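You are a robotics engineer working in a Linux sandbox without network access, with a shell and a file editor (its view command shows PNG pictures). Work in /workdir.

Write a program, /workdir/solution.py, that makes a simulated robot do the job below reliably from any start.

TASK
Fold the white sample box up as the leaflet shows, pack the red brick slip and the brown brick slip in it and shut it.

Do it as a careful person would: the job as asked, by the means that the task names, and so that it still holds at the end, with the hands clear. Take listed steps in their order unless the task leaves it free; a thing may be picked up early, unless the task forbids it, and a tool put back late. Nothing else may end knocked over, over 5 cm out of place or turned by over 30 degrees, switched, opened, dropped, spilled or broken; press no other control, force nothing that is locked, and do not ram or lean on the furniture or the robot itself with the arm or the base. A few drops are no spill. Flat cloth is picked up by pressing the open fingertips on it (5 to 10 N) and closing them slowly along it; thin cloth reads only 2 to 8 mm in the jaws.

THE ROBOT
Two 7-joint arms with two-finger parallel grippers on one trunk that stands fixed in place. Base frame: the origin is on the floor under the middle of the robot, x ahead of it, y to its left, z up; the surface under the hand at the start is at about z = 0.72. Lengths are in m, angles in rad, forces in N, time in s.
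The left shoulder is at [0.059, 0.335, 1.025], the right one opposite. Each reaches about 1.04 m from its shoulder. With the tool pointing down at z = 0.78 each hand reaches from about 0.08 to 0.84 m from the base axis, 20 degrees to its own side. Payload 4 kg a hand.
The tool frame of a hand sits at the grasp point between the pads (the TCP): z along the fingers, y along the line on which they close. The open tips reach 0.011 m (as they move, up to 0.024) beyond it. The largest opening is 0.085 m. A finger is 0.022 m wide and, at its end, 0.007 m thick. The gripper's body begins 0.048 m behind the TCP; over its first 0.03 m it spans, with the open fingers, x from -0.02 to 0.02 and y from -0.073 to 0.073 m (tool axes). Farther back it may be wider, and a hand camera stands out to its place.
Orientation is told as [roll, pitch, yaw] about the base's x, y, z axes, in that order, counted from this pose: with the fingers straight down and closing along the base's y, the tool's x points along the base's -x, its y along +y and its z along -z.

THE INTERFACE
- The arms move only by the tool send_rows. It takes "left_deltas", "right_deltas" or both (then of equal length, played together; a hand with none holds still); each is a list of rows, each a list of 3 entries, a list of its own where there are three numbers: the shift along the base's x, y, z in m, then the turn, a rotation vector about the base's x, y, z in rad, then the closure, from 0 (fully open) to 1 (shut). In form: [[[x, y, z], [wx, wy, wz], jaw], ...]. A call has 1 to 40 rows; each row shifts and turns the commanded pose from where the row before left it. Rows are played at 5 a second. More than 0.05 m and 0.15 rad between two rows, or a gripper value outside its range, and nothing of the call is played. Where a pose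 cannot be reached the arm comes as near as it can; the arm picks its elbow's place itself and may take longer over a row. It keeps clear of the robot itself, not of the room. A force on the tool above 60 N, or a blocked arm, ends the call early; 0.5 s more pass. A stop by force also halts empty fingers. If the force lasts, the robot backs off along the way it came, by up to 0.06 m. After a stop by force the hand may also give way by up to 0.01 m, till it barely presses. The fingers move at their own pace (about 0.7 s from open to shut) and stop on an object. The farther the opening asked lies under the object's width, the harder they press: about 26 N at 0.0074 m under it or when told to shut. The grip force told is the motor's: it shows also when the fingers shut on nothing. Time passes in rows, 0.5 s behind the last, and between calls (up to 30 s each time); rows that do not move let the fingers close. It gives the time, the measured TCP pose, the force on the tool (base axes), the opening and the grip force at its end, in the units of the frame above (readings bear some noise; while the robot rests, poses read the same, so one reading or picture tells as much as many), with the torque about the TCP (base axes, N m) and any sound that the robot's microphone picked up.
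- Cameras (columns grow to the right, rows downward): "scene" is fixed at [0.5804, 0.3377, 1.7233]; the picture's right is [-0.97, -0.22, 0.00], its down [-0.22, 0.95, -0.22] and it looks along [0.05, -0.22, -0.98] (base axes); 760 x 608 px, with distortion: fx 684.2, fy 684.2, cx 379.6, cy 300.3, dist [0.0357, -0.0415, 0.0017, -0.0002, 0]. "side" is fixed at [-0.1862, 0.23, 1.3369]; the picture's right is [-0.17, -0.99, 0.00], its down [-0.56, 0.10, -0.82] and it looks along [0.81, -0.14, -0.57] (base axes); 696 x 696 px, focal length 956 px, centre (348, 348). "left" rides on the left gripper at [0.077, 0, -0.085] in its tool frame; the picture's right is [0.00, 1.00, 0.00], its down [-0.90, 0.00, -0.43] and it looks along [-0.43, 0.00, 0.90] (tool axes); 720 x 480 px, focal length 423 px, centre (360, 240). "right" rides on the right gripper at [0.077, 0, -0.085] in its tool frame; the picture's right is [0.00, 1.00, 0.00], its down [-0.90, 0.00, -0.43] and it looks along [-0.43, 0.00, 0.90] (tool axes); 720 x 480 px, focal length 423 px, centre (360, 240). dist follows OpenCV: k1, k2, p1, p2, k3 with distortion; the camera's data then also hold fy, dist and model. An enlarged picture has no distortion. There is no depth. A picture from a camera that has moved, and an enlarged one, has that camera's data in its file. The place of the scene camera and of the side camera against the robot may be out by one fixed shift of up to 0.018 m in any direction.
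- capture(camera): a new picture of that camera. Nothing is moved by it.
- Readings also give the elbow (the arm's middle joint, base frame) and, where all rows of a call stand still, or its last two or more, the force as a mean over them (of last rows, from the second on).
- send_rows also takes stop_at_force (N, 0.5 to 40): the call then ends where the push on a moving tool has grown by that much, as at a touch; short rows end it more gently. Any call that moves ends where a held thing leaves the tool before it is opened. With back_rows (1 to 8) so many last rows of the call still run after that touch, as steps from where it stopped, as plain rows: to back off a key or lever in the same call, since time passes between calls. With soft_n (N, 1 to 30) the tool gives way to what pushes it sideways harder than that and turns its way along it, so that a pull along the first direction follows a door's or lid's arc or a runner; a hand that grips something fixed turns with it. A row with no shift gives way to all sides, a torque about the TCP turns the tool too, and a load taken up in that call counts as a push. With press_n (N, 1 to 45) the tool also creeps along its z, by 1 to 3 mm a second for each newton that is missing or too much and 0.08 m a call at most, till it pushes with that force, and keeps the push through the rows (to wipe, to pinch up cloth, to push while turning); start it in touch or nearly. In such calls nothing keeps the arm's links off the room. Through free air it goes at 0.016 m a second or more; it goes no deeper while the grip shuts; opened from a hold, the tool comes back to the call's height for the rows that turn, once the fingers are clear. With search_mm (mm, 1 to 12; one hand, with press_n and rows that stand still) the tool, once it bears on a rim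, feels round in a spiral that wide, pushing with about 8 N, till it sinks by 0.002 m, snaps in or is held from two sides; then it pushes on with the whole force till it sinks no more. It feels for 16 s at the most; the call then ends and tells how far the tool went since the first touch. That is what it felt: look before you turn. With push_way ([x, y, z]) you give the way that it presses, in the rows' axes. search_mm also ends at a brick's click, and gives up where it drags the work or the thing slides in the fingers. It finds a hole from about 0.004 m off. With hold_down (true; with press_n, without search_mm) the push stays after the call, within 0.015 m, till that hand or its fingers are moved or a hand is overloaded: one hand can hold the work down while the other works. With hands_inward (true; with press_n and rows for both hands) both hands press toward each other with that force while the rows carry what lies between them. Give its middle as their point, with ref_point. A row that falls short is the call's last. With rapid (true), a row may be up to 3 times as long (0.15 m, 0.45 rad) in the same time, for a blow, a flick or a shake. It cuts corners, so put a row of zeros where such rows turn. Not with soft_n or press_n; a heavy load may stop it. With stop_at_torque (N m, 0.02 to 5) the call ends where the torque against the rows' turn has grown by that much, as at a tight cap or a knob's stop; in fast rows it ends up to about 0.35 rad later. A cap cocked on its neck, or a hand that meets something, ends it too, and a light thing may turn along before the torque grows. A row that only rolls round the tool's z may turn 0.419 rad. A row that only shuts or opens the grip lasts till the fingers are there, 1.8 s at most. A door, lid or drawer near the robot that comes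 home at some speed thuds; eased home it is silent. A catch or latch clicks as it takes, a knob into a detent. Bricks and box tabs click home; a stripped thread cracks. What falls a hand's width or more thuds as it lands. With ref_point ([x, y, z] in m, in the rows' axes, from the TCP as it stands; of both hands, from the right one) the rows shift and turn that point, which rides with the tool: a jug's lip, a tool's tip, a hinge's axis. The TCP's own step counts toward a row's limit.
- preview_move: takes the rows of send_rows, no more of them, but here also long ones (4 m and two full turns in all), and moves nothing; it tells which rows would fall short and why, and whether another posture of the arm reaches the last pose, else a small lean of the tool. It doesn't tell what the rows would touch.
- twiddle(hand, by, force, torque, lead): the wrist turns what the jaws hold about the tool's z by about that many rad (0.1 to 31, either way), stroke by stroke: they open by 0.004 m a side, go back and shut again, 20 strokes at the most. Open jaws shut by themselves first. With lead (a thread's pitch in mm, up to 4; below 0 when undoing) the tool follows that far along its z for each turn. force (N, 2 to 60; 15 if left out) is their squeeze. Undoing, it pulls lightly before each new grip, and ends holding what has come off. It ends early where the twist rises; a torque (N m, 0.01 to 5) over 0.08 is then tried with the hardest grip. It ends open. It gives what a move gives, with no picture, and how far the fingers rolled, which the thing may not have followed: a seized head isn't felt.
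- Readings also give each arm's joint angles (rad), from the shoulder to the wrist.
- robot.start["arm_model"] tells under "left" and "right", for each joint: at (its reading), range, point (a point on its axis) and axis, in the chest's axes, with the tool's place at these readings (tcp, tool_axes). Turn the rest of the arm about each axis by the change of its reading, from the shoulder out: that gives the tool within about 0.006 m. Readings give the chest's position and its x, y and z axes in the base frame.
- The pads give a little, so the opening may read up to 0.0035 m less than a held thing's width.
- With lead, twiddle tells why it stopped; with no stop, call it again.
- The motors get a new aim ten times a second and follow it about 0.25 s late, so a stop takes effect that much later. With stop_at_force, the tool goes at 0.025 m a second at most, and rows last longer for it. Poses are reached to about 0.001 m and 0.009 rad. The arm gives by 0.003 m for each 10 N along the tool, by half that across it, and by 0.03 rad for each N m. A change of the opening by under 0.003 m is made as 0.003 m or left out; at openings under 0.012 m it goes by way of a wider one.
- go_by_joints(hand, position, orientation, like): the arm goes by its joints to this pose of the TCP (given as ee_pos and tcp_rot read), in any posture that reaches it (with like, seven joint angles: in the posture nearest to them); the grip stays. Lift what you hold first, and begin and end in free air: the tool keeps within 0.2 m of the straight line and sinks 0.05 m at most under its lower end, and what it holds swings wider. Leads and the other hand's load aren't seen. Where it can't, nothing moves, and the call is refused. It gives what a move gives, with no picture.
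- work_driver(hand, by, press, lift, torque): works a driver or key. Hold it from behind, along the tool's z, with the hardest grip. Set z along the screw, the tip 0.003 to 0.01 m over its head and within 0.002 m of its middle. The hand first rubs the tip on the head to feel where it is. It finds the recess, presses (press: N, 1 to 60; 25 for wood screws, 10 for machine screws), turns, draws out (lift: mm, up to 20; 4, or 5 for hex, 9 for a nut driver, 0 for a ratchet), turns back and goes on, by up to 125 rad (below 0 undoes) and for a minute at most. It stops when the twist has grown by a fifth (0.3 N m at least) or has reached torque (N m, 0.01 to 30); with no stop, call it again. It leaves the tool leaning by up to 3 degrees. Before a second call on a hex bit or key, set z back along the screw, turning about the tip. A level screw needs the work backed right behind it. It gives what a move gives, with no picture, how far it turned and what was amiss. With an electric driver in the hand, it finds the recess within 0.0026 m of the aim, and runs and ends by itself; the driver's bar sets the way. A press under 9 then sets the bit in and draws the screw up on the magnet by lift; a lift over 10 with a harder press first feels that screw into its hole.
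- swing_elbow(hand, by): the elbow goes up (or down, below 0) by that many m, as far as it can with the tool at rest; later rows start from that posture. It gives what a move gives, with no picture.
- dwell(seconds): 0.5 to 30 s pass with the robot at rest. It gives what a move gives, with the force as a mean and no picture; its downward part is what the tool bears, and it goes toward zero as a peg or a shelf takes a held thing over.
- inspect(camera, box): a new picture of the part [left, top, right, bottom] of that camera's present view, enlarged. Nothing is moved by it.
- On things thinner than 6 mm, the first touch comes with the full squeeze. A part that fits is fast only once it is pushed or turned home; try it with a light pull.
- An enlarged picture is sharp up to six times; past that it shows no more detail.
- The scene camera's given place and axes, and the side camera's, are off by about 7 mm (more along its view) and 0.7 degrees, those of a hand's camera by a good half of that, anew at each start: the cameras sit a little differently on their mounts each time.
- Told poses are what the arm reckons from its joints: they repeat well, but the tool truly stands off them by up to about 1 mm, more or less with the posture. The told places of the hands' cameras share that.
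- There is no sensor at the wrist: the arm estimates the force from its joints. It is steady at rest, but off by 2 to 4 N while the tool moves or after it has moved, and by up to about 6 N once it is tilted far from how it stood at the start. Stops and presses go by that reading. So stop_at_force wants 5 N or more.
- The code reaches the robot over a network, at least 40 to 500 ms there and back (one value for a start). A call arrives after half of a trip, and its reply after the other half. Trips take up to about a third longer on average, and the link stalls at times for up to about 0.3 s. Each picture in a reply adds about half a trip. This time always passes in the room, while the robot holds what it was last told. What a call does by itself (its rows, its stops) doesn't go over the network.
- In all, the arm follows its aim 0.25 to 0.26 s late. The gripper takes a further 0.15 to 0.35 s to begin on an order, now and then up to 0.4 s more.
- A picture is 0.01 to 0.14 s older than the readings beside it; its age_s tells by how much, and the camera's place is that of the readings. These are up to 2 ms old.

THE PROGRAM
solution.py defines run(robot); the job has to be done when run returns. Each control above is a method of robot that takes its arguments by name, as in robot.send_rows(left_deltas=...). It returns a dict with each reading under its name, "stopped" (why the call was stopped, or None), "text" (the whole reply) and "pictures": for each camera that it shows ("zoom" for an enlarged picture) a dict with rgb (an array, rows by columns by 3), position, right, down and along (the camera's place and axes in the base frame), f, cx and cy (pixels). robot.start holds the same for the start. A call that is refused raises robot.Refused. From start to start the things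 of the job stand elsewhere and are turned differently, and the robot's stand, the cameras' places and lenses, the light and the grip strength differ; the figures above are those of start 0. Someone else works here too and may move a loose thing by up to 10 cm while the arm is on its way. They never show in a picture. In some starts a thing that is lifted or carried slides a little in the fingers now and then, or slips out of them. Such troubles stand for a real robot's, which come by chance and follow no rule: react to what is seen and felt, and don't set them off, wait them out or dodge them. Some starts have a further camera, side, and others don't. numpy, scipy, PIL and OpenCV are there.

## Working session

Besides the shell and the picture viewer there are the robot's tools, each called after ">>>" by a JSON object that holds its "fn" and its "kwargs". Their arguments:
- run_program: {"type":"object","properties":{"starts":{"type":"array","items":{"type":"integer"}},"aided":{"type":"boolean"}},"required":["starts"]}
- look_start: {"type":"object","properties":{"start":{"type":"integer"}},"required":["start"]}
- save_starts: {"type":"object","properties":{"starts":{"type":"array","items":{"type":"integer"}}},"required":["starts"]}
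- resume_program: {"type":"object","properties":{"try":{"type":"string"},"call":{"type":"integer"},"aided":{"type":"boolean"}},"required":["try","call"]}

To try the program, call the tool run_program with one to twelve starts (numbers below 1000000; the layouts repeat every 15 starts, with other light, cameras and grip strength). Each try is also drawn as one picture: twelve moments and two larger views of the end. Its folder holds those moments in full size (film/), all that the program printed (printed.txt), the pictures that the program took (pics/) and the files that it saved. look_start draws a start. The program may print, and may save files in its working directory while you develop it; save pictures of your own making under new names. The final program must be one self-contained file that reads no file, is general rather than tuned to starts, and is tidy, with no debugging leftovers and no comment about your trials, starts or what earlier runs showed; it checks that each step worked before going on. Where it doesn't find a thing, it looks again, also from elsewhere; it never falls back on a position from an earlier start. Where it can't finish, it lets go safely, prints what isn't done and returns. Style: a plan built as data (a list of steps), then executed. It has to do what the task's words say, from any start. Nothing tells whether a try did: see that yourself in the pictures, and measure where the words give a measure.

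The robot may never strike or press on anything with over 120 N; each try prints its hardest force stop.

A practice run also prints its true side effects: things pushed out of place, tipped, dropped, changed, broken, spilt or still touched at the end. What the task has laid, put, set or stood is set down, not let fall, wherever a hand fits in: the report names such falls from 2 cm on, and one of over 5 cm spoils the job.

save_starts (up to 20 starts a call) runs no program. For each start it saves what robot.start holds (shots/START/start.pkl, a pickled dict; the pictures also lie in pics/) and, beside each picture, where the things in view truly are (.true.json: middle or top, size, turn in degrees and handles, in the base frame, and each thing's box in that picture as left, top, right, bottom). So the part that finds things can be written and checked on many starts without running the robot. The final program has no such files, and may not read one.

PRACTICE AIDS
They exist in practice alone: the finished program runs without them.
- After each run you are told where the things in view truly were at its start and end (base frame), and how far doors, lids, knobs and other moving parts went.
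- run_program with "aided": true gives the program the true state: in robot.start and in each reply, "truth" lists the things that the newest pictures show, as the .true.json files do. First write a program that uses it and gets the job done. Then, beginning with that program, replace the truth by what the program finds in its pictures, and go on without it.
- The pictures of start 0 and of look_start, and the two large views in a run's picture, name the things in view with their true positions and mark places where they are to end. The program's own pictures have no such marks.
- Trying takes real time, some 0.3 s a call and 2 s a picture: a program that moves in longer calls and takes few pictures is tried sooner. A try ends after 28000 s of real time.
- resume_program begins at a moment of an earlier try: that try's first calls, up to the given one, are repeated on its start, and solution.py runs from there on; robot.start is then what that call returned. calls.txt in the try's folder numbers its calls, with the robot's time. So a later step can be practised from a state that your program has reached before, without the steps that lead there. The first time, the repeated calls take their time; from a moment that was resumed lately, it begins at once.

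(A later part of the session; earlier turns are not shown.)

```bash
cd /workdir; ls dev; wc -l solution.py dev/{core,model,plan,see,eyes,job,steps}.py; cat dev/f.sh; cat dev/b.sh; diff dev/job_084.bak dev/job.py; diff dev/steps_084.bak dev/steps.py
```

```text
b.sh
c1.py
c2.py
c3.py
c4.py
c5.py
c6.py
c7.py
c8.py
c9.py
core.py
core_063.bak
core_066.bak
core_069.bak
core_072.bak
core_084.bak
dbg.py
drop.py
e1.py
e10.py
e2.py
e3.py
e4.py
e5.py
e6.py
e7.py
e8.py
e9.py
ed.py
el.py
el2.py
er.py
ex.py
eyes.py
eyes_056.bak
eyes_060.bak
eyes_063.bak
eyes_066.bak
eyes_069.bak
eyes_072.bak
eyes_084.bak
f.sh
fake.py
final_073.py
final_082.py
fitc.py
fuzz.py
fuzzb.py
geo.py
head.py
job.py
job_054.bak
job_056.bak
job_060.bak
job_063.bak
job_066.bak
job_069.bak
job_072.bak
job_084.bak
job_iwcrease.bak
job_wtcrease.bak
lib0.py
m.py
maps.py
mk.py
model.py
model_054.bak
model_066.bak
model_069.bak
model_072.bak
model_084.bak
off.py
plan.py
plan_066.bak
plan_069.bak
plan_072.bak
plan_084.bak
poses.pkl
pr.py
reg.py
rp.py
see.py
see_056.bak
see_060.bak
see_063.bak
see_066.bak
see_069.bak
see_072.bak
see_084.bak
sheet.py
soldev.py
steps.py
steps_063.bak
steps_066.bak
steps_069.bak
steps_072.bak
steps_084.bak
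sv.py
sw.py
sw2.py
t1.py
t2.py
top.py
truth.py
vis.py
  2027 solution.py
   241 dev/core.py
   190 dev/model.py
    78 dev/plan.py
   359 dev/see.py
   300 dev/eyes.py
   661 dev/job.py
    96 dev/steps.py
  3952 total
#!/bin/sh
cd /workdir; cat dev/head.py dev/core.py dev/model.py dev/plan.py dev/see.py dev/eyes.py dev/job.py dev/steps.py > solution.py; python3 -c "import solution"; wc solution.py; date
#!/bin/sh
cd /workdir; cat dev/core.py dev/model.py dev/plan.py dev/see.py dev/eyes.py dev/job.py dev/steps.py dev/dbg.py dev/truth.py dev/$1.py > solution.py; python3 -c "import ast;ast.parse(open('solution.py').read())"; date
5a6
> LID_ZONES = [(100, -92, 120), (150, 165, 215), (112, 120, 285), (30, 200, 320)]
471,474c472,477
<     def leeway(self, edges, shift):
<         """How far a slip with these edges lies from where the fingers have to go, before and after a shift."""
<         x, y, _ = np.moveaxis(self.box.local(np.concatenate([edges, edges - shift], -2)), -1, 0)
<         return np.min([np.max([abs(x) - wide, front - y, y - back], 0) for wide, front, back in WORK_ZONES], (0, -1))
---
>     def clear_slips(self, zones, boxes):
>         """Sets slips that lie in these zones of any of these boxes down on the nearest free part of the table."""
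> 
>         def leeway(edges):
>             x, y, _ = np.moveaxis(np.concatenate([box.local(edges) for box in boxes], -2), -1, 0)
>             return np.min([np.max([abs(x) - wide, front - y, y - back], 0) for wide, front, back in zones], (0, -1))
476,477d478
<     def clear_slips(self, shift):
<         """Sets slips that are in the way down on the nearest free part of the table."""
481c482
<             for twist in range(-90, 90, 15) if self.leeway(slip.edges(), shift) < 0 else ():
---
>             for twist in range(-90, 90, 15) if leeway(slip.edges()) < 0 else ():
483d483
<                 leeway = self.leeway(edges, shift)
485,486c485,486
<                 cost = effort + 14 * (lack + np.maximum(30 - leeway, 0))
<                 fitting = np.flatnonzero((leeway > 5) & (lack < 28))
---
>                 cost = effort + 14 * (lack + np.maximum(30 - leeway(edges), 0))
>                 fitting = np.flatnonzero((leeway(edges) > 5) & (lack < 28))
491a492
>             self.stat = getattr(self, 'stat', []) + [(zones is LID_ZONES, colour, bool(options), round(float(leeway(self.slips[colour].edges()))))]
511c512
<         self.clear_slips(shift)
---
>         self.clear_slips(WORK_ZONES, [box, box.moved(*shift[:2])])
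516c517
<             self.clear_slips(0 * shift)
---
>             self.clear_slips(WORK_ZONES, [self.box])
534a536,537
>         self.clear_slips(LID_ZONES, [box.moved(*(goal.origin - box.origin)[:2] * part, (goal.yaw - box.yaw) * part)
>                                      for part in (0.25, 0.5, 0.75, 1)])
543,544d545
<         self.slips = {name: Slip(goal.at(*box.local(s.origin)), s.yaw + goal.yaw - box.yaw)
<                       for name, s in self.slips.items()}
52,54d51
<     Step("pack the red slip", Job.pack, ("red",), {}, Job.packed),
<     Step("push the red slip aside", Job.push_aside, ("red",), {}, lies_aside),
<     Step("pack the brown slip", Job.pack, ("brown",), {}, Job.packed),
58c55,57
<     *[Step(f"have the {colour} slip in the box", Job.pack, (colour,), {}, Job.packed) for colour in SLIPS],
---
>     Step("pack the red slip", Job.pack, ("red",), {}, Job.packed),
>     Step("push the red slip aside", Job.push_aside, ("red",), {}, lies_aside),
>     Step("pack the brown slip", Job.pack, ("brown",), {}, Job.packed),
```

```bash
cd /workdir; cat dev/job.py
```

```text
# ---------------------------------------------------------------- the job

WORK_ZONES = [(162, -40, 40), (145, -125, 125), (45, -200, 0)]
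LID_ZONES = [(100, -92, 120), (150, 165, 215), (112, 120, 285), (30, 200, 320)]
LID_PLACE, LID_YAW = vec(565, 110, TABLE), -70.0
LID_SPOTS = [(x, y) for x in (-115, 115) for y in (178, 202)] + [(-12, 289), (12, 289)]
WALL_EDGE = (-74.3, 42.3)
GUIDE_LINE, GUIDE_STEP = -60.0, 1.8
EASY_REACH = 680.0


def felt(offset):
    """How far out an edge was felt from its place; a finger that got far beyond that has met none."""
    return offset if offset > -7 else 0.0


class Job(Watcher):

    # -- folding

    def pushing(self, hand, pose, force):
        """What to aim at for the hand to stand at a pose while it pushes with a force."""
        offset = self.arms.give(hand) @ force
        return shifted(pose, offset * min(1, MOST_OFFSET / max(np.linalg.norm(offset), 1)))

    def follow(self, holder):
        """The box goes with the finger that holds it."""
        now = self.arms.pose(holder)[:3]
        self.box.origin[:2] += (now - self.held_at)[:2]
        self.held_at = now

    def edge_stances(self, out):
        """Ways to stand the shut fingers against an edge that faces out."""
        across = np.cross(UP, out)
        facing = np.degrees(np.arctan2(out[1], out[0]))
        return stances([across * a + out for a in range(-27, 28, 3)], (facing, facing + 180))

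    def take_hold(self, hand, start, hold, force, then=()):
        """Brings the working hand to its start and presses the box down with the other."""
        holder = other(hand)
        self.approach({hand: start, holder: shifted(hold, HOVER * UP)})
        self.arms.settle(*HANDS)
        press = [hold, self.pushing(holder, hold, force / 2), self.pushing(holder, hold, force)]
        self.arms.move({holder: press, hand: list(then) or [start] * 3}, step=9)
        self.held_at = hold[:3].copy()
        self.follow(holder)

    def release(self, holder):
        self.follow(holder)
        pose = self.arms.pose(holder)
        self.arms.move({holder: [pose, shifted(pose, HOVER * UP)]}, step=15)

    def raise_flap(self, name, reach, first, along, grip, spots, bends):
        """Lifts a flat flap by its edge and pushes it on through the given bends.

        A bend: where the leading corner of the fingers is (out from the hinge, up) and how it pushes (inward, up).
        """
        box, arms = self.box, self.arms
        _, flat_out, distance, _ = PANELS[name]
        out = box.way(*flat_out)
        root = vec(*flat_out) * distance + vec(*along)
        lead, ground = FINGER_WIDTH / 2, 0.0

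        def point(s, z):
            return box.at(*root, z + ground) + out * (s + lead)

        def stroke(s, z, inward=0.0, upward=0.0):
            return self.pushing(hand, placed(stance, point(s, z)), upward * UP - inward * out)

        def by_edge(radius, angle, below, squeeze):
            c, s = np.cos(np.radians(angle)), np.sin(np.radians(angle))
            bend = CREASE / radius * min(angle / 18, 1)
            return stroke(reach + radius * (c - 1) + 1.5 * s, max(1.5 + radius * s - 1.5 * c - below, 0),
                          squeeze * c + bend * s, bend * c - squeeze * s)

        keys = [(reach + 8, 2), (0, reach - 12), bends[-1][:2]]
        work = self.edge_stances(out)[:, None] + [np.r_[point(s, z), 0, 0, 0, 0] for s, z in keys]
        hand, way, (hold,) = self.share(work, [box.at(*spot, CARD) for spot in spots], [box, box.folded({name: 90})])
        holder, stance = other(hand), way[0]
        lead = -(tip_corners(stance) @ out).min()
        land = placed(stance, point(reach + 7, lowest(stance)))
        self.take_hold(hand, shifted(land, HOVER * UP), hold, grip / 4 * out - 42 * UP,
                       [shifted(land, 4 * UP), land, shifted(land, -4 * UP)])
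        ground = arms.pose(hand)[2] - TABLE
        arms.move({hand: [stroke(reach + 1, 0, 2, -4), stroke(reach, 0, grip, -3)]}, step=5)
        self.follow(holder)
        root += vec(*flat_out) * felt((arms.pose(hand)[:3] - point(reach, 0)) @ out)
        arms.move({hand: [by_edge(first, angle, 0, grip) for angle in (7, 15, 24, 34)]}, step=6)
        self.follow(holder)
        below, squeeze = first * np.sin(np.radians(10)), grip * 0.85 * first / reach
        way = [stroke(reach + 7, first / 2), stroke(reach + 7, 2),
               stroke(reach + 3, 0, 0, -2), stroke(reach, 0, squeeze, -2)]
        for angle in (14, 22, 31, 41, 53, 65, 77, 90):
            slide = max(angle - 41, 0) / 49
            lower = below + (0.3 * min(reach, 55) - below) * slide
            way.append(by_edge(reach, angle, lower, squeeze * max(1 - angle / 75, 0)))
        way += [stroke(*bend) for bend in bends]
        arms.move({hand: way + way[-1:]}, step=8)
        self.follow(holder)
        return hand, stroke

    def fold_flap(self, name, reach, along, grip, spots, end, stiffest=CREASE):
        """Bends a flap so far over that it springs back to stand up."""
        radius = 0.74 * reach

        def bend(angle, share=1.0):
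            c, s = np.cos(np.radians(angle)), np.sin(np.radians(angle))
            push = share * np.interp(angle, (132, 148), (CREASE, stiffest)) / radius
            return radius * c + 1.5 * s, 1.5 + radius * s - 1.5 * c, push * s, push * c

        bends = [bend(angle) for angle in np.linspace(90, end, int((end - 90) / 9) + 1)[1:]]
        hand, stroke = self.raise_flap(name, reach, reach, along, grip, spots, bends)
        back = [stroke(*bend(angle, 0)) for angle in np.linspace(end - 15, 70, 7)]
        self.arms.move({hand: back + [stroke(reach * 0.6, reach + 12)]}, step=8)
        self.release(other(hand))
        self.box.angles[name] = 0.547 * (end - 12)

    def fold_side(self, name):
        x = PANELS[name][1][0]
        self.make_room([(x * 129, -12), (x * 129, 12)])
        self.fold_flap(name, 39.5, (0, 0), 21, [(-x * a, 0) for a in (0, 25)], 163, 950)

    def sweep(self, name, stance, angles):
        """Places for the fingers that hold an ear at these angles."""
        _, flat_out, distance, outline = PANELS[name]
        axes = tool_axes(stance)
        profile = (7, 0), (14, 6), (19, 25)
        outside = vec(*[(i * 11, j * half, -up) for i in (-1, 1) for j in (-1, 1) for half, up in profile]) @ axes.T
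        poses = []
        for angle in angles:
            shape = self.box.folded({name: angle})
            rotation, _ = shape.frames()[name]
            root = shape.on(name, (np.sign(outline[0][0]) * 100, flat_out[1] * distance))
            ahead, normal = rotation[:, 1] * flat_out[1], -rotation[:, 2]
            radius = np.interp(angle, (-20, 10, 55, 90), (24, 31, 31, 24))
            wanted = (TABLE + 11 + lowest(stance), root @ ahead + radius + 12 * axes[:, 2] @ ahead,
                      root @ normal + CARD / 2 - (outside @ normal).min())
            poses.append(placed(stance, np.linalg.solve([UP, ahead, normal], wanted)))
        return np.array(poses)

    def fold_ear(self, name):
        """Sweeps an ear far inward, and then sets its side, which has given way, upright again."""
        x, y = np.sign(PANELS[name][3][0][0]), PANELS[name][1][1]
        self.make_room([(x * 100, y * 95)])
        box, end = self.box, 163 + 3 * y
        leans = [box.way(x * a, y * b) for a in (-8, 0, 8) for b in (-8, 0, 8, 16, 24)]
        keys = self.sweep(name, np.zeros(7), (-55, 60, 100, 130, end))
        work = stances(leans, (box.yaw, box.yaw + 180))[:, None] + keys
        spots = [box.at(-x * a, -y * b, CARD) for a, b in ((-15, -10), (0, 0), (25, 20))]
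        hand, way, (hold,) = self.share(work, spots, [box, box.folded({name: 90})], box.way(0, 16 * y))
        start = self.sweep(name, way[0], [box.angles[name] - 22])[0]
        self.take_hold(hand, shifted(start, 36 * UP), hold, -38 * UP, [shifted(start, 18 * UP), start, start])
        way = list(self.sweep(name, way[0], np.linspace(box.angles[name] - 10, end, 15)))
        self.arms.move({hand: way + way[-1:]}, step=9)
        back = list(self.sweep(name, way[0], np.linspace(end - 20, 60, 6)))
        around, beside, against = (placed(start, box.at(x * a, y * b, 24)) for a, b in ((112, 98), (112, 55), (94, 55)))
        upright = self.pushing(hand, against, box.way(-8 * x, 0))
        self.arms.move({hand: back + [around, beside, upright, upright, beside, shifted(beside, 30 * UP)]}, step=12)
        self.release(other(hand))
        box.angles[name] = 0.547 * (end - 12)

    def front_chain(self, front, top, inner, radius):
        """A point on the back of the inner wall, and the force there that keeps the creases so bent."""
        ways = [self.box.way(0, -np.cos(a), np.sin(a)) for a in np.radians(np.cumsum([front, top, inner]))]
        axis = self.box.way(-1, 0)
        from_inner = radius * ways[2] + CARD / 2 * np.cross(ways[2], axis)
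        from_front = 39.3 * ways[0] + 6.7 * ways[1] + from_inner
        moments = [1.2 * CREASE * min(front / 18, 1), 1.13 * CREASE * min(inner / 18, 1), 0]
        force = np.linalg.solve([np.cross(axis, from_front), np.cross(axis, from_inner), axis], moments)
        return self.box.at(0, -74, CARD / 2) + from_front, force * min(1, 20 / np.linalg.norm(force))

    def raise_front(self):
        self.make_room([(-12, -165), (12, -165)])
        box, arms = self.box, self.arms
        out = box.way(0, -1)
        # front wall, wall top, inner wall, how far the fingers end short of the edge, their lean
        lift = [(0, 4, 4, 0, 0), (0, 8, 8, 0, 0), (0, 13, 13, 0, 0), (0, 17, 18, 0, 0)]
        bends = [(0, 5, 6, 7, 0), (0, 11, 12, 7, 2), (0, 17, 19, 7, 6), (2, 17, 29, 7, 10),
                 (4, 17, 39, 7, 12), (6, 17, 51, 7, 13), (7, 17, 65, 8, 13), (7, 17, 80, 9, 12), (7, 17, 95, 9, 9),
                 (5, 17, 110, 9, 6), (3, 16, 125, 9, 3), (2, 15, 140, 9, 3), (1, 15, 152, 9, 3),
                 (2, 15, 120, 9, 0), (2, 12, 90, 9, 0)]

        def poses(stances, front, top, inner, short, lean):
            stances = stances - np.r_[0, 0, 0, lean * out[:2], 0, 0]
            on_face = front + top + inner > 90 + lean
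            point, force = self.front_chain(front, top, inner, 36.5 - short * on_face)
            if not on_face:
                point = point - short * turn(box.way(-1, 0), lean) @ UP
            leads = [min(tip_corners(stance), key=lambda corner: corner @ (out + UP / 4)) for stance in stances]
            stances[:, :3] = point - leads + np.outer(leads @ box.way(1, 0), box.way(1, 0))
            return stances, force

        stances = self.edge_stances(out)
        work = np.stack([poses(stances, *bends[i])[0] for i in (0, 6, -1)], 1)
        spots = [box.at(x, y, CARD) for x in (-15, 0, 15) for y in (40, 58)]
        hand, way, (hold,) = self.share(work, spots, [box, box.folded({"front wall": 90, "inner wall": 90})])
        holder, stance = other(hand), way[0]
        lead = -(tip_corners(stance) @ out).min()
        land = placed(stance, box.at(0, -156.5 - lead - 7, lowest(stance)))
        self.take_hold(hand, shifted(land, HOVER * UP), hold, 5 * out - 42 * UP,
                       [shifted(land, 4 * UP), land, shifted(land, -4 * UP)])
        land[2] = arms.pose(hand)[2]
        edge = shifted(land, -7 * out)
        arms.move({hand: [self.pushing(hand, shifted(edge, out), -2 * out - 4 * UP),
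                          self.pushing(hand, edge, -19 * out - 3 * UP)]}, step=5)
        self.follow(holder)
        error = out * felt((arms.pose(hand) - edge)[:3] @ out) + UP * (land[2] - lowest(stance) - TABLE)

        def stroke(bend):
            (pose,), force = poses(stance[None], *bend)
            return self.pushing(hand, shifted(pose, error), force)

        arms.move({hand: [stroke(bend) for bend in lift]}, step=6)
        arms.move({hand: [shifted(land, 20 * UP), shifted(land, 2 * UP), shifted(land, -2 * UP - 3 * out)]}, step=8)
        way = [stroke(bend) for bend in bends]
        arms.move({hand: way}, step=7)

        def apex(angle, squeeze, upward=0.0):
            c, s = np.cos(np.radians(angle)), np.sin(np.radians(angle))
            bend = CREASE / 40 * min(angle / 18, 1)
            pose = shifted(edge, box.way(0, 82.5 - 47.5 * c, 47.5 * s) + error * vec(1, 1, 0))
            return self.pushing(hand, pose, box.way(0, squeeze * c + bend * s, bend * c - squeeze * s + upward))

        behind = shifted(apex(0, 0), 12 * out)
        arms.move({hand: [shifted(behind, 28 * UP), shifted(behind, 3 * UP), apex(0, -6, -3), apex(0, 20, -3)]}, step=8)
        arms.move({hand: [apex(angle, 20) for angle in (7, 15, 24, 34, 42)]}, step=6)
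        arms.move({hand: [shifted(behind, 35 * UP), shifted(behind, 60 * UP)]}, step=12)
        self.release(holder)
        box.angles.update({"front wall": 16, "wall top": 6, "inner wall": 77})

    def wall_presses(self):
        """Ways to stand the shut fingers across the front wall so that they bear on its inner edge."""
        box, presses = self.box, []
        inward, leans = box.way(0, 1), [box.way(x, y) for x in range(-35, 36, 7) for y in (0, 6, 12)]
        for pose in stances(leans, box.yaw + np.arange(0, 360, 30)):
            outer, inner = flattest_edge(pose, inward)
            if -0.02 < (outer - inner)[2] / ((inner - outer) @ inward) < 0.33:
                presses.append(shifted(pose, -box.way(0, (outer + inner) @ inward, (outer + inner)[2]) / 2))
        return np.array(presses)

    def roll_front(self):
        """Scoops the front up with open jaws, rolls it over the ears, squeezes it, and presses its tabs home."""
        self.make_room([(0, -140)])
        box, arms = self.box, self.arms
        # the outer finger's end (y, z), the lean to the front, the gap, the push (inward, up)
        scoop = [(-142, 50, 18, 58, 0, 0), (-128, 8, 18, 58, 0, 0), (-115, 8, 18, 58, 3, 3), (-108, 20, 20, 58, 4, 5),
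                 (-98, 29, 25, 58, 6, 4), (-89, 34, 32, 58, 7, 2), (-82, 36, 38, 58, 7, 0)]
        narrow = [(-81, 36, 38, 50, 7, 0), (-80, 36, 38, 42, 6, -1), (-79, 36, 38, 33, 6, -3)]
        roll = [(-78, 29, 30, 30, 3, -10), (-77, 24, 20, 28, 0, -12), (-76.5, 19, 9, 28, 0, -10),
                (-75.5, 16, 0, 26, 0, -6)]
        squeeze = [(-75.5, 18, 0, 18, 0, 0), (-70, 18, 0, 0, 0, 0)]

        def poses(stances, y, z, lean, gap, *_):
            middle = box.way(0, y + gap / 2 * np.cos(np.radians(lean)), z + gap / 2 * np.sin(np.radians(lean)))
            return stances + np.r_[box.origin + middle, box.way(0, -lean)[:2], 0, gap]

        options = np.vstack([stances([box.way(side * x, 0) for x in range(-6, 25, 6)], (box.yaw, box.yaw + 180))
                             + np.r_[box.way(side * 30, 0), 0, 0, 0, 0] for side in (-1, 1)])
        work = np.stack([poses(options, *stage) for stage in (squeeze[-1], roll[2], scoop[0], scoop[-1])], 1)
        spots = [[box.at(x * 60, -70.5, z) for z in (43.5, 65)] + [box.at(x * 130, -30, 130)] * 2 for x in (-1, 1)]
        hand, way, (press, *_) = self.share(work, spots, [], holds=self.wall_presses())
< truncated lines 264-418 >
....move({hand: [gapped(shifted(pick, -3 * UP), 0)] * 2}, insist=0)
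                    if abs(arms.width(hand) - Slip.WIDTH) < 4:
                        return hand, np.array([arms.aim[hand], *way[1:]])
                self.let_go()
        raise Failed(f"the jaws could not get hold of the {colour} slip")

    def carry(self, colour, goal, opened):
        """Sets a slip down at a goal; where that is not free, or not where it was, the slip goes back."""
        arms = self.arms
        hand, (pick, *over, put) = self.grasp(colour, goal)
        arms.move({hand: [placed(pick, (*pick[:2], over[0][2]))] + over}, step=25, insist=0)
        moved = self.has_moved([self.view(hand), self.view("scene")])
        if abs(arms.width(hand) - Slip.WIDTH) > 4:
            raise Failed(f"the {colour} slip has left the jaws")
        if moved or arms.lower(hand, shifted(put, -4 * UP)) > 19:
            level = max(pose[2] for pose in over)
            arms.move({hand: [placed(pose, (*pose[:2], level)) for pose in over[::-1]]}, step=25, insist=0)
            raise Failed(f"the {colour} slip has no room where it is to go")
        if abs(arms.width(hand) - Slip.WIDTH) < 4:
            self.doubtful.discard(colour)
        arms.settle(hand)
        free = gapped(shifted(arms.aim[hand], 4 * UP), opened)
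        arms.move({hand: [free] * 3 + [shifted(free, 50 * UP)]}, step=15)

    def pack(self, colour):
        """Lays a slip in the box, from front to back, on the side away from the other slip."""
        for name in SLIPS:
            self.make_sure(name)
        if not self.packed(colour):
            side = -np.copysign(1, self.box.local(self.slips[SLIPS[colour == SLIPS[0]]].origin)[0])
            self.carry(colour, Slip(self.box.at(30 * side, 5, CARD), self.box.yaw + 90), 56)

    def push_aside(self, colour):
        """Spreads the jaws between a slip and the far side of the box, to make room for the next one."""
        self.pack(colour)
        self.seek_slip(colour)
        box = self.box
        across = box.local(self.slips[colour].edges())[:, 0]
        side = -np.copysign(1, across.mean())
        middles = np.linspace(40 + max(side * across) / 2, 33, 6)
        way = [np.r_[box.at(side * x, 5, 10), 0, 0, 0, gap] for x, gap in zip(middles, (14, 30, 40, 48, 54, 59))]
        hand, way = self.choose(stances([(0, 0)], (box.yaw + 90, box.yaw - 90))[:, None] + way)
        self.approach({hand: shifted(way[0], 45 * UP)}, way)
        self.arms.move({hand: [*way, way[-1], gapped(way[-1], 50), shifted(gapped(way[-1], 50), 45 * UP)]}, step=15)

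    def packed(self, colour):
        """Whether a slip lies flat in the box, from front to back, clear of the other one and of the lid's flaps."""
        slip = self.slips.get(colour)
        if not slip or colour in self.doubtful or slip.face()[2] < 0.97:
            return False
        x, y, _ = self.box.local(slip.edges()).T
        return (abs(x).max() < 77 and -58 < y.min() and y.max() < 77 and np.ptp(x) < np.ptp(y)
                and sum(np.linalg.norm(thing.origin - slip.origin) < 40 for thing in self.slips.values()) == 1)

    def clear_slips(self, zones, boxes):
        """Sets slips that lie in these zones of any of these boxes down on the nearest free part of the table."""

        def leeway(edges):
            x, y, _ = np.moveaxis(np.concatenate([box.local(edges) for box in boxes], -2), -1, 0)
            return np.min([np.max([abs(x) - wide, front - y, y - back], 0) for wide, front, back in zones], (0, -1))

        for colour in SLIPS:
            self.make_sure(colour)
            slip, options = self.slips[colour], []
            for twist in range(-90, 90, 15) if leeway(slip.edges()) < 0 else ():
                places, edges, lack = self.free_places(colour, 300, twist)
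                effort = np.linalg.norm(places - slip.origin, axis=1) + abs(twist) / 3
                cost = effort + 14 * (lack + np.maximum(30 - leeway(edges), 0))
                fitting = np.flatnonzero((leeway(edges) > 5) & (lack < 28))
                options += [(cost[i], places[i], slip.yaw + twist) for i in fitting]
            if options:
                goal = Slip(*min(options, key=lambda option: option[0])[1:])
                self.carry(colour, goal, 66)
                self.slips[colour] = goal
            self.stat = getattr(self, 'stat', []) + [(zones is LID_ZONES, colour, bool(options), round(float(leeway(self.slips[colour].edges()))))]

    def faults(self, places, yaw, spots, room=36, border=5):
        """For each place of the box: how many mm it, and fingers at these spots, lack of table or of room."""
        table = self.table
        shape = Box((0, 0, TABLE), yaw, self.box.angles)
        fingers, card, floor = (places[:, None] * (1, 1, 0) + points for points in (
            np.array([shape.at(*spot) for spot in spots]), shape.edges()[::3], shape.on("floor", PANELS["floor"][3])))
        lacks = [9 - table.read(table.inside, fingers), border - table.read(table.inside, floor)]
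        if table.leaflet:
            lacks += [room - table.leaflet.distance(fingers), 7 - table.leaflet.distance(card)]
        return sum(np.maximum(lack.max(1), 0) for lack in lacks)

    def make_room(self, spots):
        """Clears the slips away; slides the box if there is no room at these spots, or if it lay too far to work on."""
        box = self.box
        places, wanted = Grid(box.origin, 60, 4).points.reshape(-1, 3), box.origin - vec(36, 0, 0) * self.cramped
        faults = self.faults(places, box.yaw, spots)
        shift = places[np.argmin(faults + np.linalg.norm(places - wanted, axis=1) / 8)] - box.origin
        shift = (shift * 1.1 + 3 * unit(shift)) * (self.cramped or faults[len(places) // 2] > faults.min() + 3)
        self.clear_slips(WORK_ZONES, [box, box.moved(*shift[:2])])
        if shift.any():
            self.slide(box.at(0, 20, CARD), shift, 24)
            self.box, self.cramped = box.moved(*shift[:2]), False
            self.look({})
            self.clear_slips(WORK_ZONES, [self.box])

    def draw_near(self):
        """Slides the packed box by its front wall to where both hands can work all around its lid."""
        box, arms = self.box, self.arms
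        places, best = Grid(box.origin, 300, 10).points.reshape(-1, 3), (np.inf, None)
        for twist in range(-40, 41, 5):
            lid = places + box.moved(0, 0, twist).way(0, 182)
            yaw = box.yaw + twist
            astray = (((lid - LID_PLACE)[:, :2] / (35, 80)) ** 2).sum(1) + (wrap(yaw - LID_YAW) / 30) ** 2
            cost = (astray + abs(twist) / 20
                    + 3 * self.faults(places, yaw, LID_SPOTS) + self.faults(places, yaw, LID_SPOTS, 110, 35) / 8
                    + self.faults((places + box.origin) / 2, yaw - twist / 2, [(0, 0)]))
            guides = self.guides(box.moved(0, 0, twist))[:, ::3]
            for i in np.argsort(cost)[:80:4]:
                shift = places[i] - box.origin
                awkward = min(self.rate("right", guides + np.r_[shift, 0, 0, 0, 0])[0].min(), 5)
                best = min(best, (cost[i] + 3 * awkward, box.moved(*shift[:2], twist)), key=lambda option: option[0])
        goal = best[1]
        self.clear_slips(LID_ZONES, [box.moved(*(goal.origin - box.origin)[:2] * part, (goal.yaw - box.yaw) * part)
                                     for part in (0.25, 0.5, 0.75, 1)])
        work = [[np.r_[shape.at(0, -70.6, 26), 0, 0, yaw + shape.yaw - box.yaw, 28] for shape in (box, goal)]
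                for yaw in stances([(0, 0)], (box.yaw, box.yaw + 180))[:, 5]]
        hand, (grip, end) = self.choose(np.array(work))
        self.approach({hand: shifted(grip, 30 * UP)}, [grip, end])
        arms.move({hand: [grip, gapped(grip, 0)]}, step=12)
        if not 5 < arms.width(hand) < 14:
            raise Failed("the jaws missed the front wall")
        self.box = goal
        arms.move({hand: [gapped(end, 0)] * 3 + [end, shifted(end, 35 * UP)]}, step=12)

    # -- the lid

    def fold_lid_flap(self, name):
        """The lid's wings are pressed flat; its flap is left springy, since that is what keeps the lid shut."""
        x = PANELS[name][1][0]
        if x:
            self.fold_flap(name, 29.8, (0, 190), 25, [(-x * a, y) for a in (0, 12, 25) for y in (170, 190)], 172)
        else:
            self.fold_flap(name, 29.8, (0, 0), 25, [(0, 135), (0, 160)], 110)

    def crease_back(self):
        """Pinches the lid's flap and lifts the lid by it, straight, so that the crease behind the floor gives."""
        box, arms = self.box, self.arms

        def lifted(grip, angle):
            return swung(shifted(grip, box.way(0, angle / 60)), box.at(0, 74, CARD / 2), turn(box.way(1, 0), angle))

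        grips = np.vstack([stances([box.way(lean, -3) for lean in range(-24, 25, 8)], (box.yaw, box.yaw + 180))
                           + np.r_[box.at(x, 250.7, 7), 0, 0, 0, 0] for x in (-20, 0, 20)])
        grips[:, 2] += [lowest(grip) for grip in grips]
        work = np.array([[lifted(grip, angle) for angle in (0, 24, 48)] for grip in grips])
        spots = [slip.at(along, 0, Slip.HEIGHT) for slip in self.slips.values() for along in (-12, 12)]
        hand, (grip, *_), (hold,) = self.share(work, spots, [box])
        astride = gapped(grip, 52)
        self.take_hold(hand, shifted(astride, 34 * UP), hold, -22 * UP, [shifted(astride, 17 * UP), astride, astride])
        arms.move({hand: [grip] * 3})
        arms.move({hand: [lifted(grip, angle) for angle in (12, 24, 36, 48, 48, 36, 24, 15)]}, step=16)
        free = gapped(lifted(grip, 15), 50)
        arms.move({hand: [free] * 3 + [shifted(free, -45 * tool_axes(free)[:, 2])]}, step=15)
        self.release(other(hand))
        box.angles["back wall"] = 15

    def guides(self, box):
        """Ways for the shut fingers to stand on the front wall, out of the lid's way, and to rock nearly upright."""
        line = GUIDE_LINE - FINGER_WIDTH / 2
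        standing = np.vstack([stances([box.way(lean, 0) for lean in range(-24, 25, 8)], (box.yaw + 90, box.yaw - 90))
                              + np.r_[box.at(x, line, WALL_EDGE[1]), 0, 0, 0, 0] for x in (-45, 45)])
        guides = np.array([[swung(shifted(pose, lowest(pose) * UP), box.at(0, *WALL_EDGE), turn(box.way(1, 0), lean))
                            for lean in (28, 28, 17, 6)] for pose in standing])
        sweep = np.vstack([box.folded({"back wall": 90, "lid": angle}).edges() for angle in (20, 31, 42)])
        return guides[room_from(sweep[sweep[:, 2] > TABLE + 70], posture("left", guides[:, 0])[0]) > 2]

    def shut_lid(self):
        """One hand pushes the lid over; the other holds the box by its front wall and rocks the flap in behind that."""
        box, arms = self.box, self.arms
        out = box.way(0, 1)
        # back wall, lid, how far from the lid's end the fingers end, the push along the lid
        lift = [(15, 0, 30, 0), (15, 0, 30, 6), (23, 0, 30, 5), (32, 0, 30, 4), (42, 0, 30, 3), (54, 0, 30, 2),
                (66, 0, 30, 1), (78, 0, 30, 0), (90, 0, 30, 0), (90, 15, 32, 0)]
        if box.angles["back wall"] > 30:
            lift = [(box.angles["back wall"], max(box.angles["lid"], 1), 32, 0)]
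        lower = [(90, 30, 42, 0), (90, 45, 60, 0), (90, 55, 70, 0), (90, 63, 73, 0), (90, 71, 73, 0)]
        tuck = [(90, 77, 70, 0), (90, 84, 66, 0)]
        home = [(90, 87, 50, 0), (90, 90, 40, 0)]

        def poses(stances, back, lid, short, squeeze):
            shape = box.folded({"back wall": back, "lid": lid})
            rotation, _ = shape.frames()["lid"]
            poses = stances.copy()
            if lid:
                point = shape.on("lid", (0, 251.2 - short), -CARD / 2)
                leads = np.array([max(tip_corners(s), key=lambda c: c @ (rotation[:, 2] - out / 9)) for s in stances])
            else:
                point = shape.on("lid", (0, 252.7), -CARD / 2) - short * UP
                leads = np.array([min(tip_corners(s), key=lambda c: c @ (out + UP / 4)) for s in stances])
            poses[:, :3] += point - leads + np.outer(leads @ box.way(1, 0), box.way(1, 0))
            return poses, rotation[:, 2] * 180 / (138 - short) * min(back / 18, 1) - squeeze * rotation[:, 1]

        options = np.vstack([self.edge_stances(out) + np.r_[box.way(x, 0), 0, 0, 0, 0] for x in (-30, 0, 30)])
        work = np.stack([poses(options, *stage)[0] for stage in (lift[0], lower[0], lower[-1], tuck[-1])], 1)
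        hand, way, guide = self.share(work, [np.zeros(3)], [], holds=self.guides(box))
        holder, stance = other(hand), way[0].copy()
        stance[:3] = box.way(box.local(stance[:3])[0], 0)

        def strokes(stages):
            pushes = [poses(stance[None], *stage) for stage in stages]
            return [self.pushing(hand, pose, force) for (pose,), force in pushes]

        self.take_hold(hand, shifted(way[0], 14 * out), guide[0], 6 * out - 22 * UP)
        arms.move({hand: strokes(lift + lower)}, step=12)
        for _ in range(3):
            rock = [self.pushing(holder, pose, 2 * out - 22 * UP) for pose in guide[2:] for _ in range(2)]
            arms.move({holder: rock}, step=4)
            arms.move({hand: strokes(tuck)}, step=6)
            if arms.pose(hand)[2] < way[-1, 2] + 8 and arms.force(hand)[2] < 13:
                break
            arms.move({hand: strokes(lower[-1:] * 2)}, step=6)
            leaning, guide = guide[0], guide + np.r_[GUIDE_STEP * out, 0, 0, 0, 0]
            hop = [shifted(pose, 7 * UP) for pose in (leaning, leaning, guide[0], guide[0])]
            arms.move({holder: [leaning, *hop, self.pushing(holder, guide[0], 6 * out - 22 * UP)]}, step=4)
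        else:
            arms.move({hand: strokes(lower[::-1] + [(50, 25, 30, 0)])}, step=12)
            raise Failed("the lid's flap is stuck above the front wall")
        now = arms.pose(holder)
        arms.move({holder: [now, shifted(now, 8 * UP - 10 * out), shifted(now, 60 * UP - 70 * out)]}, step=15)
        shut = poses(stance[None], *home[-1])[0][0]
        arms.move({hand: strokes(home) + [self.pushing(hand, shut, -2 * out - 7 * UP)] * 2}, step=6)
        arms.move({hand: [shifted(arms.pose(hand), 8 * UP)]}, step=3)
        arms.move({hand: [shifted(arms.pose(hand), 60 * UP)]}, step=15)
        box.angles.update({"back wall": 90, "lid": 90, "lid flap": 90})

    def let_go(self):
        """Sets down what is held, and takes both hands off the work."""
        arms = self.arms
        arms.settle(*HANDS)
        for hand in HANDS:
            pose, width = arms.pose(hand), arms.width(hand)
            if pose[6] == 0 and width > 40:
                arms.lower(hand, placed(pose, (*pose[:2], TABLE)))
                arms.settle(hand)
            if 1.5 < width < 70:
                arms.move({hand: [gapped(arms.aim[hand], width + 12)] * 3})
        lifts = {hand: UP * np.clip(TABLE + 110 - arms.aim[hand][2], 0, 70) for hand in HANDS}
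        arms.move({hand: [shifted(arms.aim[hand], lifts[hand])] for hand in HANDS}, step=12)
```

```bash
cd /workdir; sed -n 262,420p dev/job.py
```

```text
        spots = [[box.at(x * 60, -70.5, z) for z in (43.5, 65)] + [box.at(x * 130, -30, 130)] * 2 for x in (-1, 1)]
        hand, way, (press, *_) = self.share(work, spots, [], holds=self.wall_presses())
        spots = [box.at(x, y, CARD) for x in (-15, 0, 15) for y in (25, 45)]
        flat_front = box.folded({"front wall": 0, "wall top": 0, "inner wall": 0})
        _, _, (hold,) = self.share(way[None], spots, [flat_front], hands=[hand])
        holder, stance = other(hand), way[0] - poses(np.zeros(7), *squeeze[-1])

        def strokes(stages):
            return [self.pushing(hand, poses(stance, *stage), box.way(0, *stage[4:])) for stage in stages]

        self.take_hold(hand, strokes(scoop)[0], hold, -38 * UP)
        arms.move({hand: strokes(scoop[1:])}, step=8)
        self.follow(holder)
        narrowed = [arms.aim[hand]] + strokes(narrow)
        way = [pose for now, then in zip(narrowed, narrowed[1:]) for pose in (jaws_only(now, then[6]), then)]
        arms.move({hand: way}, step=3)
        arms.move({hand: [pose for pose in strokes(roll) for _ in range(2)]}, step=3)
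        if arms.pose(hand)[2] > TABLE + 33 or arms.width(hand) > 39:
            raise Failed("the inner wall has not come down behind the ears")
        self.follow(holder)
        arms.move({hand: [pose for pose in strokes(squeeze) for _ in range(4)]}, step=3)
        self.release(holder)
        grip = arms.aim[hand]
        press = shifted(press, box.way(0, box.local(arms.pose(hand)[:3])[1] - arms.width(hand) / 2 + 75.5))
        self.travel({holder: shifted(press, 10 * UP)}, TABLE + 70)
        arms.clicks = 0
        arms.move({holder: [press] + [self.pushing(holder, press, box.way(0, 7, -44))] * 2}, step=5)
        for _ in range(4):
            arms.move({hand: [self.pushing(hand, shifted(grip, UP * (lowest(grip) - 10)), -22 * UP)] * 2}, step=4)
            arms.move({hand: [arms.pose(hand)] + [gapped(arms.pose(hand), 17)] * 5}, step=8)
            if arms.clicks >= 2:
                break
            arms.move({hand: [gapped(grip, 17)] + [grip] * 5}, step=8)
        grip = arms.pose(hand)
        opened = gapped(grip, 26 if arms.clicks else 70)
        arms.move({holder: [shifted(press, 15 * UP)] + [shifted(press, 45 * UP)] * 4,
                   hand: [grip] + [opened] * 3 + [shifted(opened, 45 * UP)]}, step=15)
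        if not arms.clicks:
            raise Failed("the tabs did not click home")
        top = placed(gapped(grip, 0), (*grip[:2], TABLE + WALL_EDGE[1] + lowest(grip)))
        above = shifted(top, 22 * UP)
        arms.move({hand: [above] * 4 + [top] + [self.pushing(hand, top, -36 * UP)] * 3 + [top, above]}, step=8)
        box.angles.update({"left side": 88, "right side": 88, "left front ear": 90, "right front ear": 90,
                           "front wall": 89, "wall top": 80, "inner wall": 99})

    # -- moving things

    def slide(self, point, shift, force):
        """Presses a finger on a thing and draws it along the table."""
        presses = stances([(0, 0), (-15, 0), (-28, 0)], range(0, 360, 30))
        presses[:, :3] = [point + lowest(press) * UP for press in presses]
        hand, (press, end) = self.choose(np.stack([presses, presses + np.r_[shift, 0, 0, 0, 0]], 1), [self.box])
        self.approach({hand: shifted(press, HOVER * UP)}, [press, end])
        push = self.pushing(hand, end, force * (0.3 * unit(shift) - UP))
        way = [press, self.pushing(hand, press, -force * UP), push, push, end, shifted(end, HOVER * UP)]
        self.arms.move({hand: way}, step=6)

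    def around(self, colour):
        """Points of all that stands up beside a slip."""
        return np.vstack([self.box.standing()] + [slip.edges() for name, slip in self.slips.items() if name != colour])

    def ways_to_carry(self, colour, goal):
        """Rows of poses that take a slip to a goal, low over the table, by the best grips that have room."""
        slip, around = self.slips[colour], self.around(colour)
        line = np.linspace(slip.origin, goal.origin, 13)
        near = distances(around[:, :2], line[:, :2]) < 56 + np.linalg.norm(line[1] - line[0])
        line[:, 2] = np.where(near, around[:, 2:], TABLE + CARD).max(0, initial=TABLE + CARD) + 5
        walls = np.vstack([around - UP * down for down in (0, 12, 24)])
        firsts, lasts = (stances([(0, 0)], (thing.yaw, thing.yaw + 180))[:, 5] for thing in (slip, goal))
        for gap, offsets in itertools.product((66, 58), ((0,), (-18, 18))):
            ways = []
            for first, last, tilt, along in itertools.product(firsts, lasts, (0, -8, 8, -16, 16, -24, 24), offsets):
                yaws = np.interp(range(15), (1, 9), (first, last))
                points = np.vstack([slip.origin, line, goal.origin]) + heading(yaws) * along + UP * abs(tilt) / 5
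                way = np.c_[points, heading(yaws)[:, :2] * tilt, yaws, 0 * yaws]
                way[0] = gapped(shifted(way[0], 3.5 * UP), gap)
                if abs(last - first) < 200 and room_from(walls, posture("left", way[0])[0]) > -3:
                    ways.append(way)
            if ways:
                break
        return np.array(ways)

    def free_places(self, colour, reach, twist=0):
        """Places on the table around a slip, its edges at each, and how many mm each lacks of ample room."""
        table, slip = self.table, self.slips[colour]
        places = Grid(slip.origin, reach, reach / 25).points.reshape(-1, 3)
        edges = places[:, None] + Slip(vec(0, 0, 0), slip.yaw + twist).edges()
        inside, clear = (table.read(image, edges).min(1) for image in (table.inside, table.clear))
        free = (inside > 3) & (clear > 32) & (places[:, 1] > -260) & (np.hypot(*places.T[:2]) < EASY_REACH)
        around = np.vstack([self.around(colour), 1e4 * UP])
        room = distances(edges[free][..., :2], around[:, :2]).min((1, 2), initial=999)
        return places[free], edges[free], np.maximum([12 - inside[free], (45 - clear[free]) / 2, 40 - room], 0).sum(0)

    def draw_clear(self, colour):
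        """Slides a slip away from what leaves the fingers no room, and into easy reach."""
        slip = self.slips[colour]
        places, _, lack = self.free_places(colour, max(36, np.linalg.norm(slip.origin[:2]) - EASY_REACH + 30))
        if not len(places):
            raise Failed(f"there is no room to take hold of the {colour} slip")
        shift = (places[np.argmin(lack + np.linalg.norm(places - slip.origin, axis=1) / 4)] - slip.origin) * (1, 1, 0)
        self.doubtful.add(colour)
        self.slide(slip.slabs()[0][1] + UP * Slip.HEIGHT / 2, shift, 14)
        self.slips[colour] = slip.moved(*shift[:2])

    def push_over(self, colour):
        """Pushes a slip that stands on its long edge, or leans on something from there, over onto its face."""
        arms, slip, around = self.arms, self.slips[colour], np.vstack([self.around(colour), 1e4 * vec(1, 0, 0)])
        upright, way = slip.face()[2] < 0.2, unit(slip.face() * (1, 1, 0))
        landings = slip.origin + np.outer((45, -45), way)
        room = np.minimum(distances(landings[:, :2], around[:, :2]).min(1),
                          self.table.read(self.table.inside, landings))
        way = -way if upright and room[1] > room[0] else way
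        line = slip.origin + np.outer(np.linspace(((slip.solids()[0] - slip.origin) @ way).min() - 19, 20, 9), way)
        near = distances(line[:, :2], around[:, :2]).min(0) < 17
        line[:, 2] = around[near, 2].max(initial=TABLE + (37 if upright else 24)) + 3.5
        facing = np.degrees(np.arctan2(way[1], way[0]))
        ends = np.pad(line[[0, -1]], ((0, 0), (0, 4)))
        hand, (start, end) = self.choose(stances([(0, 0)], (facing, facing + 180))[:, None] + ends)
        self.travel({hand: shifted(start, 60 * UP), other(hand): self.aside(other(hand), [start, end])})
        arms.lower(hand, start)
        arms.move({hand: [placed(end, (*end[:2], arms.pose(hand)[2] + 1))]}, step=5, stop_at_force=14)
        arms.move({hand: [shifted(arms.aim[hand], 50 * UP - 8 * way)]}, step=15)
        self.slips[colour] = Slip(slip.origin + 25 * way, slip.yaw)

    def make_sure(self, colour):
        """Finds a slip; if it may have tipped, looks at it from both hands and lays it so that the jaws can take it."""
        self.seek_slip(colour)
        for _ in range(4 * (colour in self.doubtful)):
            near = self.slips.pop(colour)
            slip = self.slips[colour] = find_tilted_slip(self.overlook(near.edges(), 150), colour, near.origin)
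            if abs(slip.face() @ slip.way(0, 1)) < 0.2:
                return self.doubtful.discard(colour)
            self.push_over(colour)

    def grasp(self, colour, goal):
        """Takes hold of a slip; gives the hand, and its way to another slip, which is only thought of."""
        arms = self.arms
        for _ in range(5):
            self.make_sure(colour)
            slip, ways = self.slips[colour], self.ways_to_carry(colour, goal)
            if not len(ways) or not np.isfinite([self.rate(hand, ways)[0] for hand in HANDS]).any():
                self.draw_clear(colour)
                continue
            hand, way = self.choose(ways)
            self.travel({hand: shifted(way[0], 90 * UP), other(hand): self.aside(other(hand), way)})
            score, seen = find_slip(self.view(hand), colour, slip, 60)
            twist = wrap(2 * (seen.yaw - slip.yaw)) / 2
            if score > 0.5 and (np.linalg.norm(seen.origin - slip.origin) > 10 or abs(twist) > 8):
                self.slips[colour] = seen
                continue
            del self.slips[colour]
            self.doubtful.add(colour)
            if score > 0.5:
                pick = swung(shifted(way[0], seen.origin - slip.origin), seen.origin, turn(UP, twist))
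                arms.move({hand: [shifted(pick, UP * (seen.solids()[0][:, 2].max() + 5 - pick[2]).clip(28, 80))]})
                if arms.lower(hand, pick) < 6:
                    arms.move({hand: [gapped(shifted(pick, -3 * UP), 0)] * 2}, insist=0)
                    if abs(arms.width(hand) - Slip.WIDTH) < 4:
                        return hand, np.array([arms.aim[hand], *way[1:]])
```

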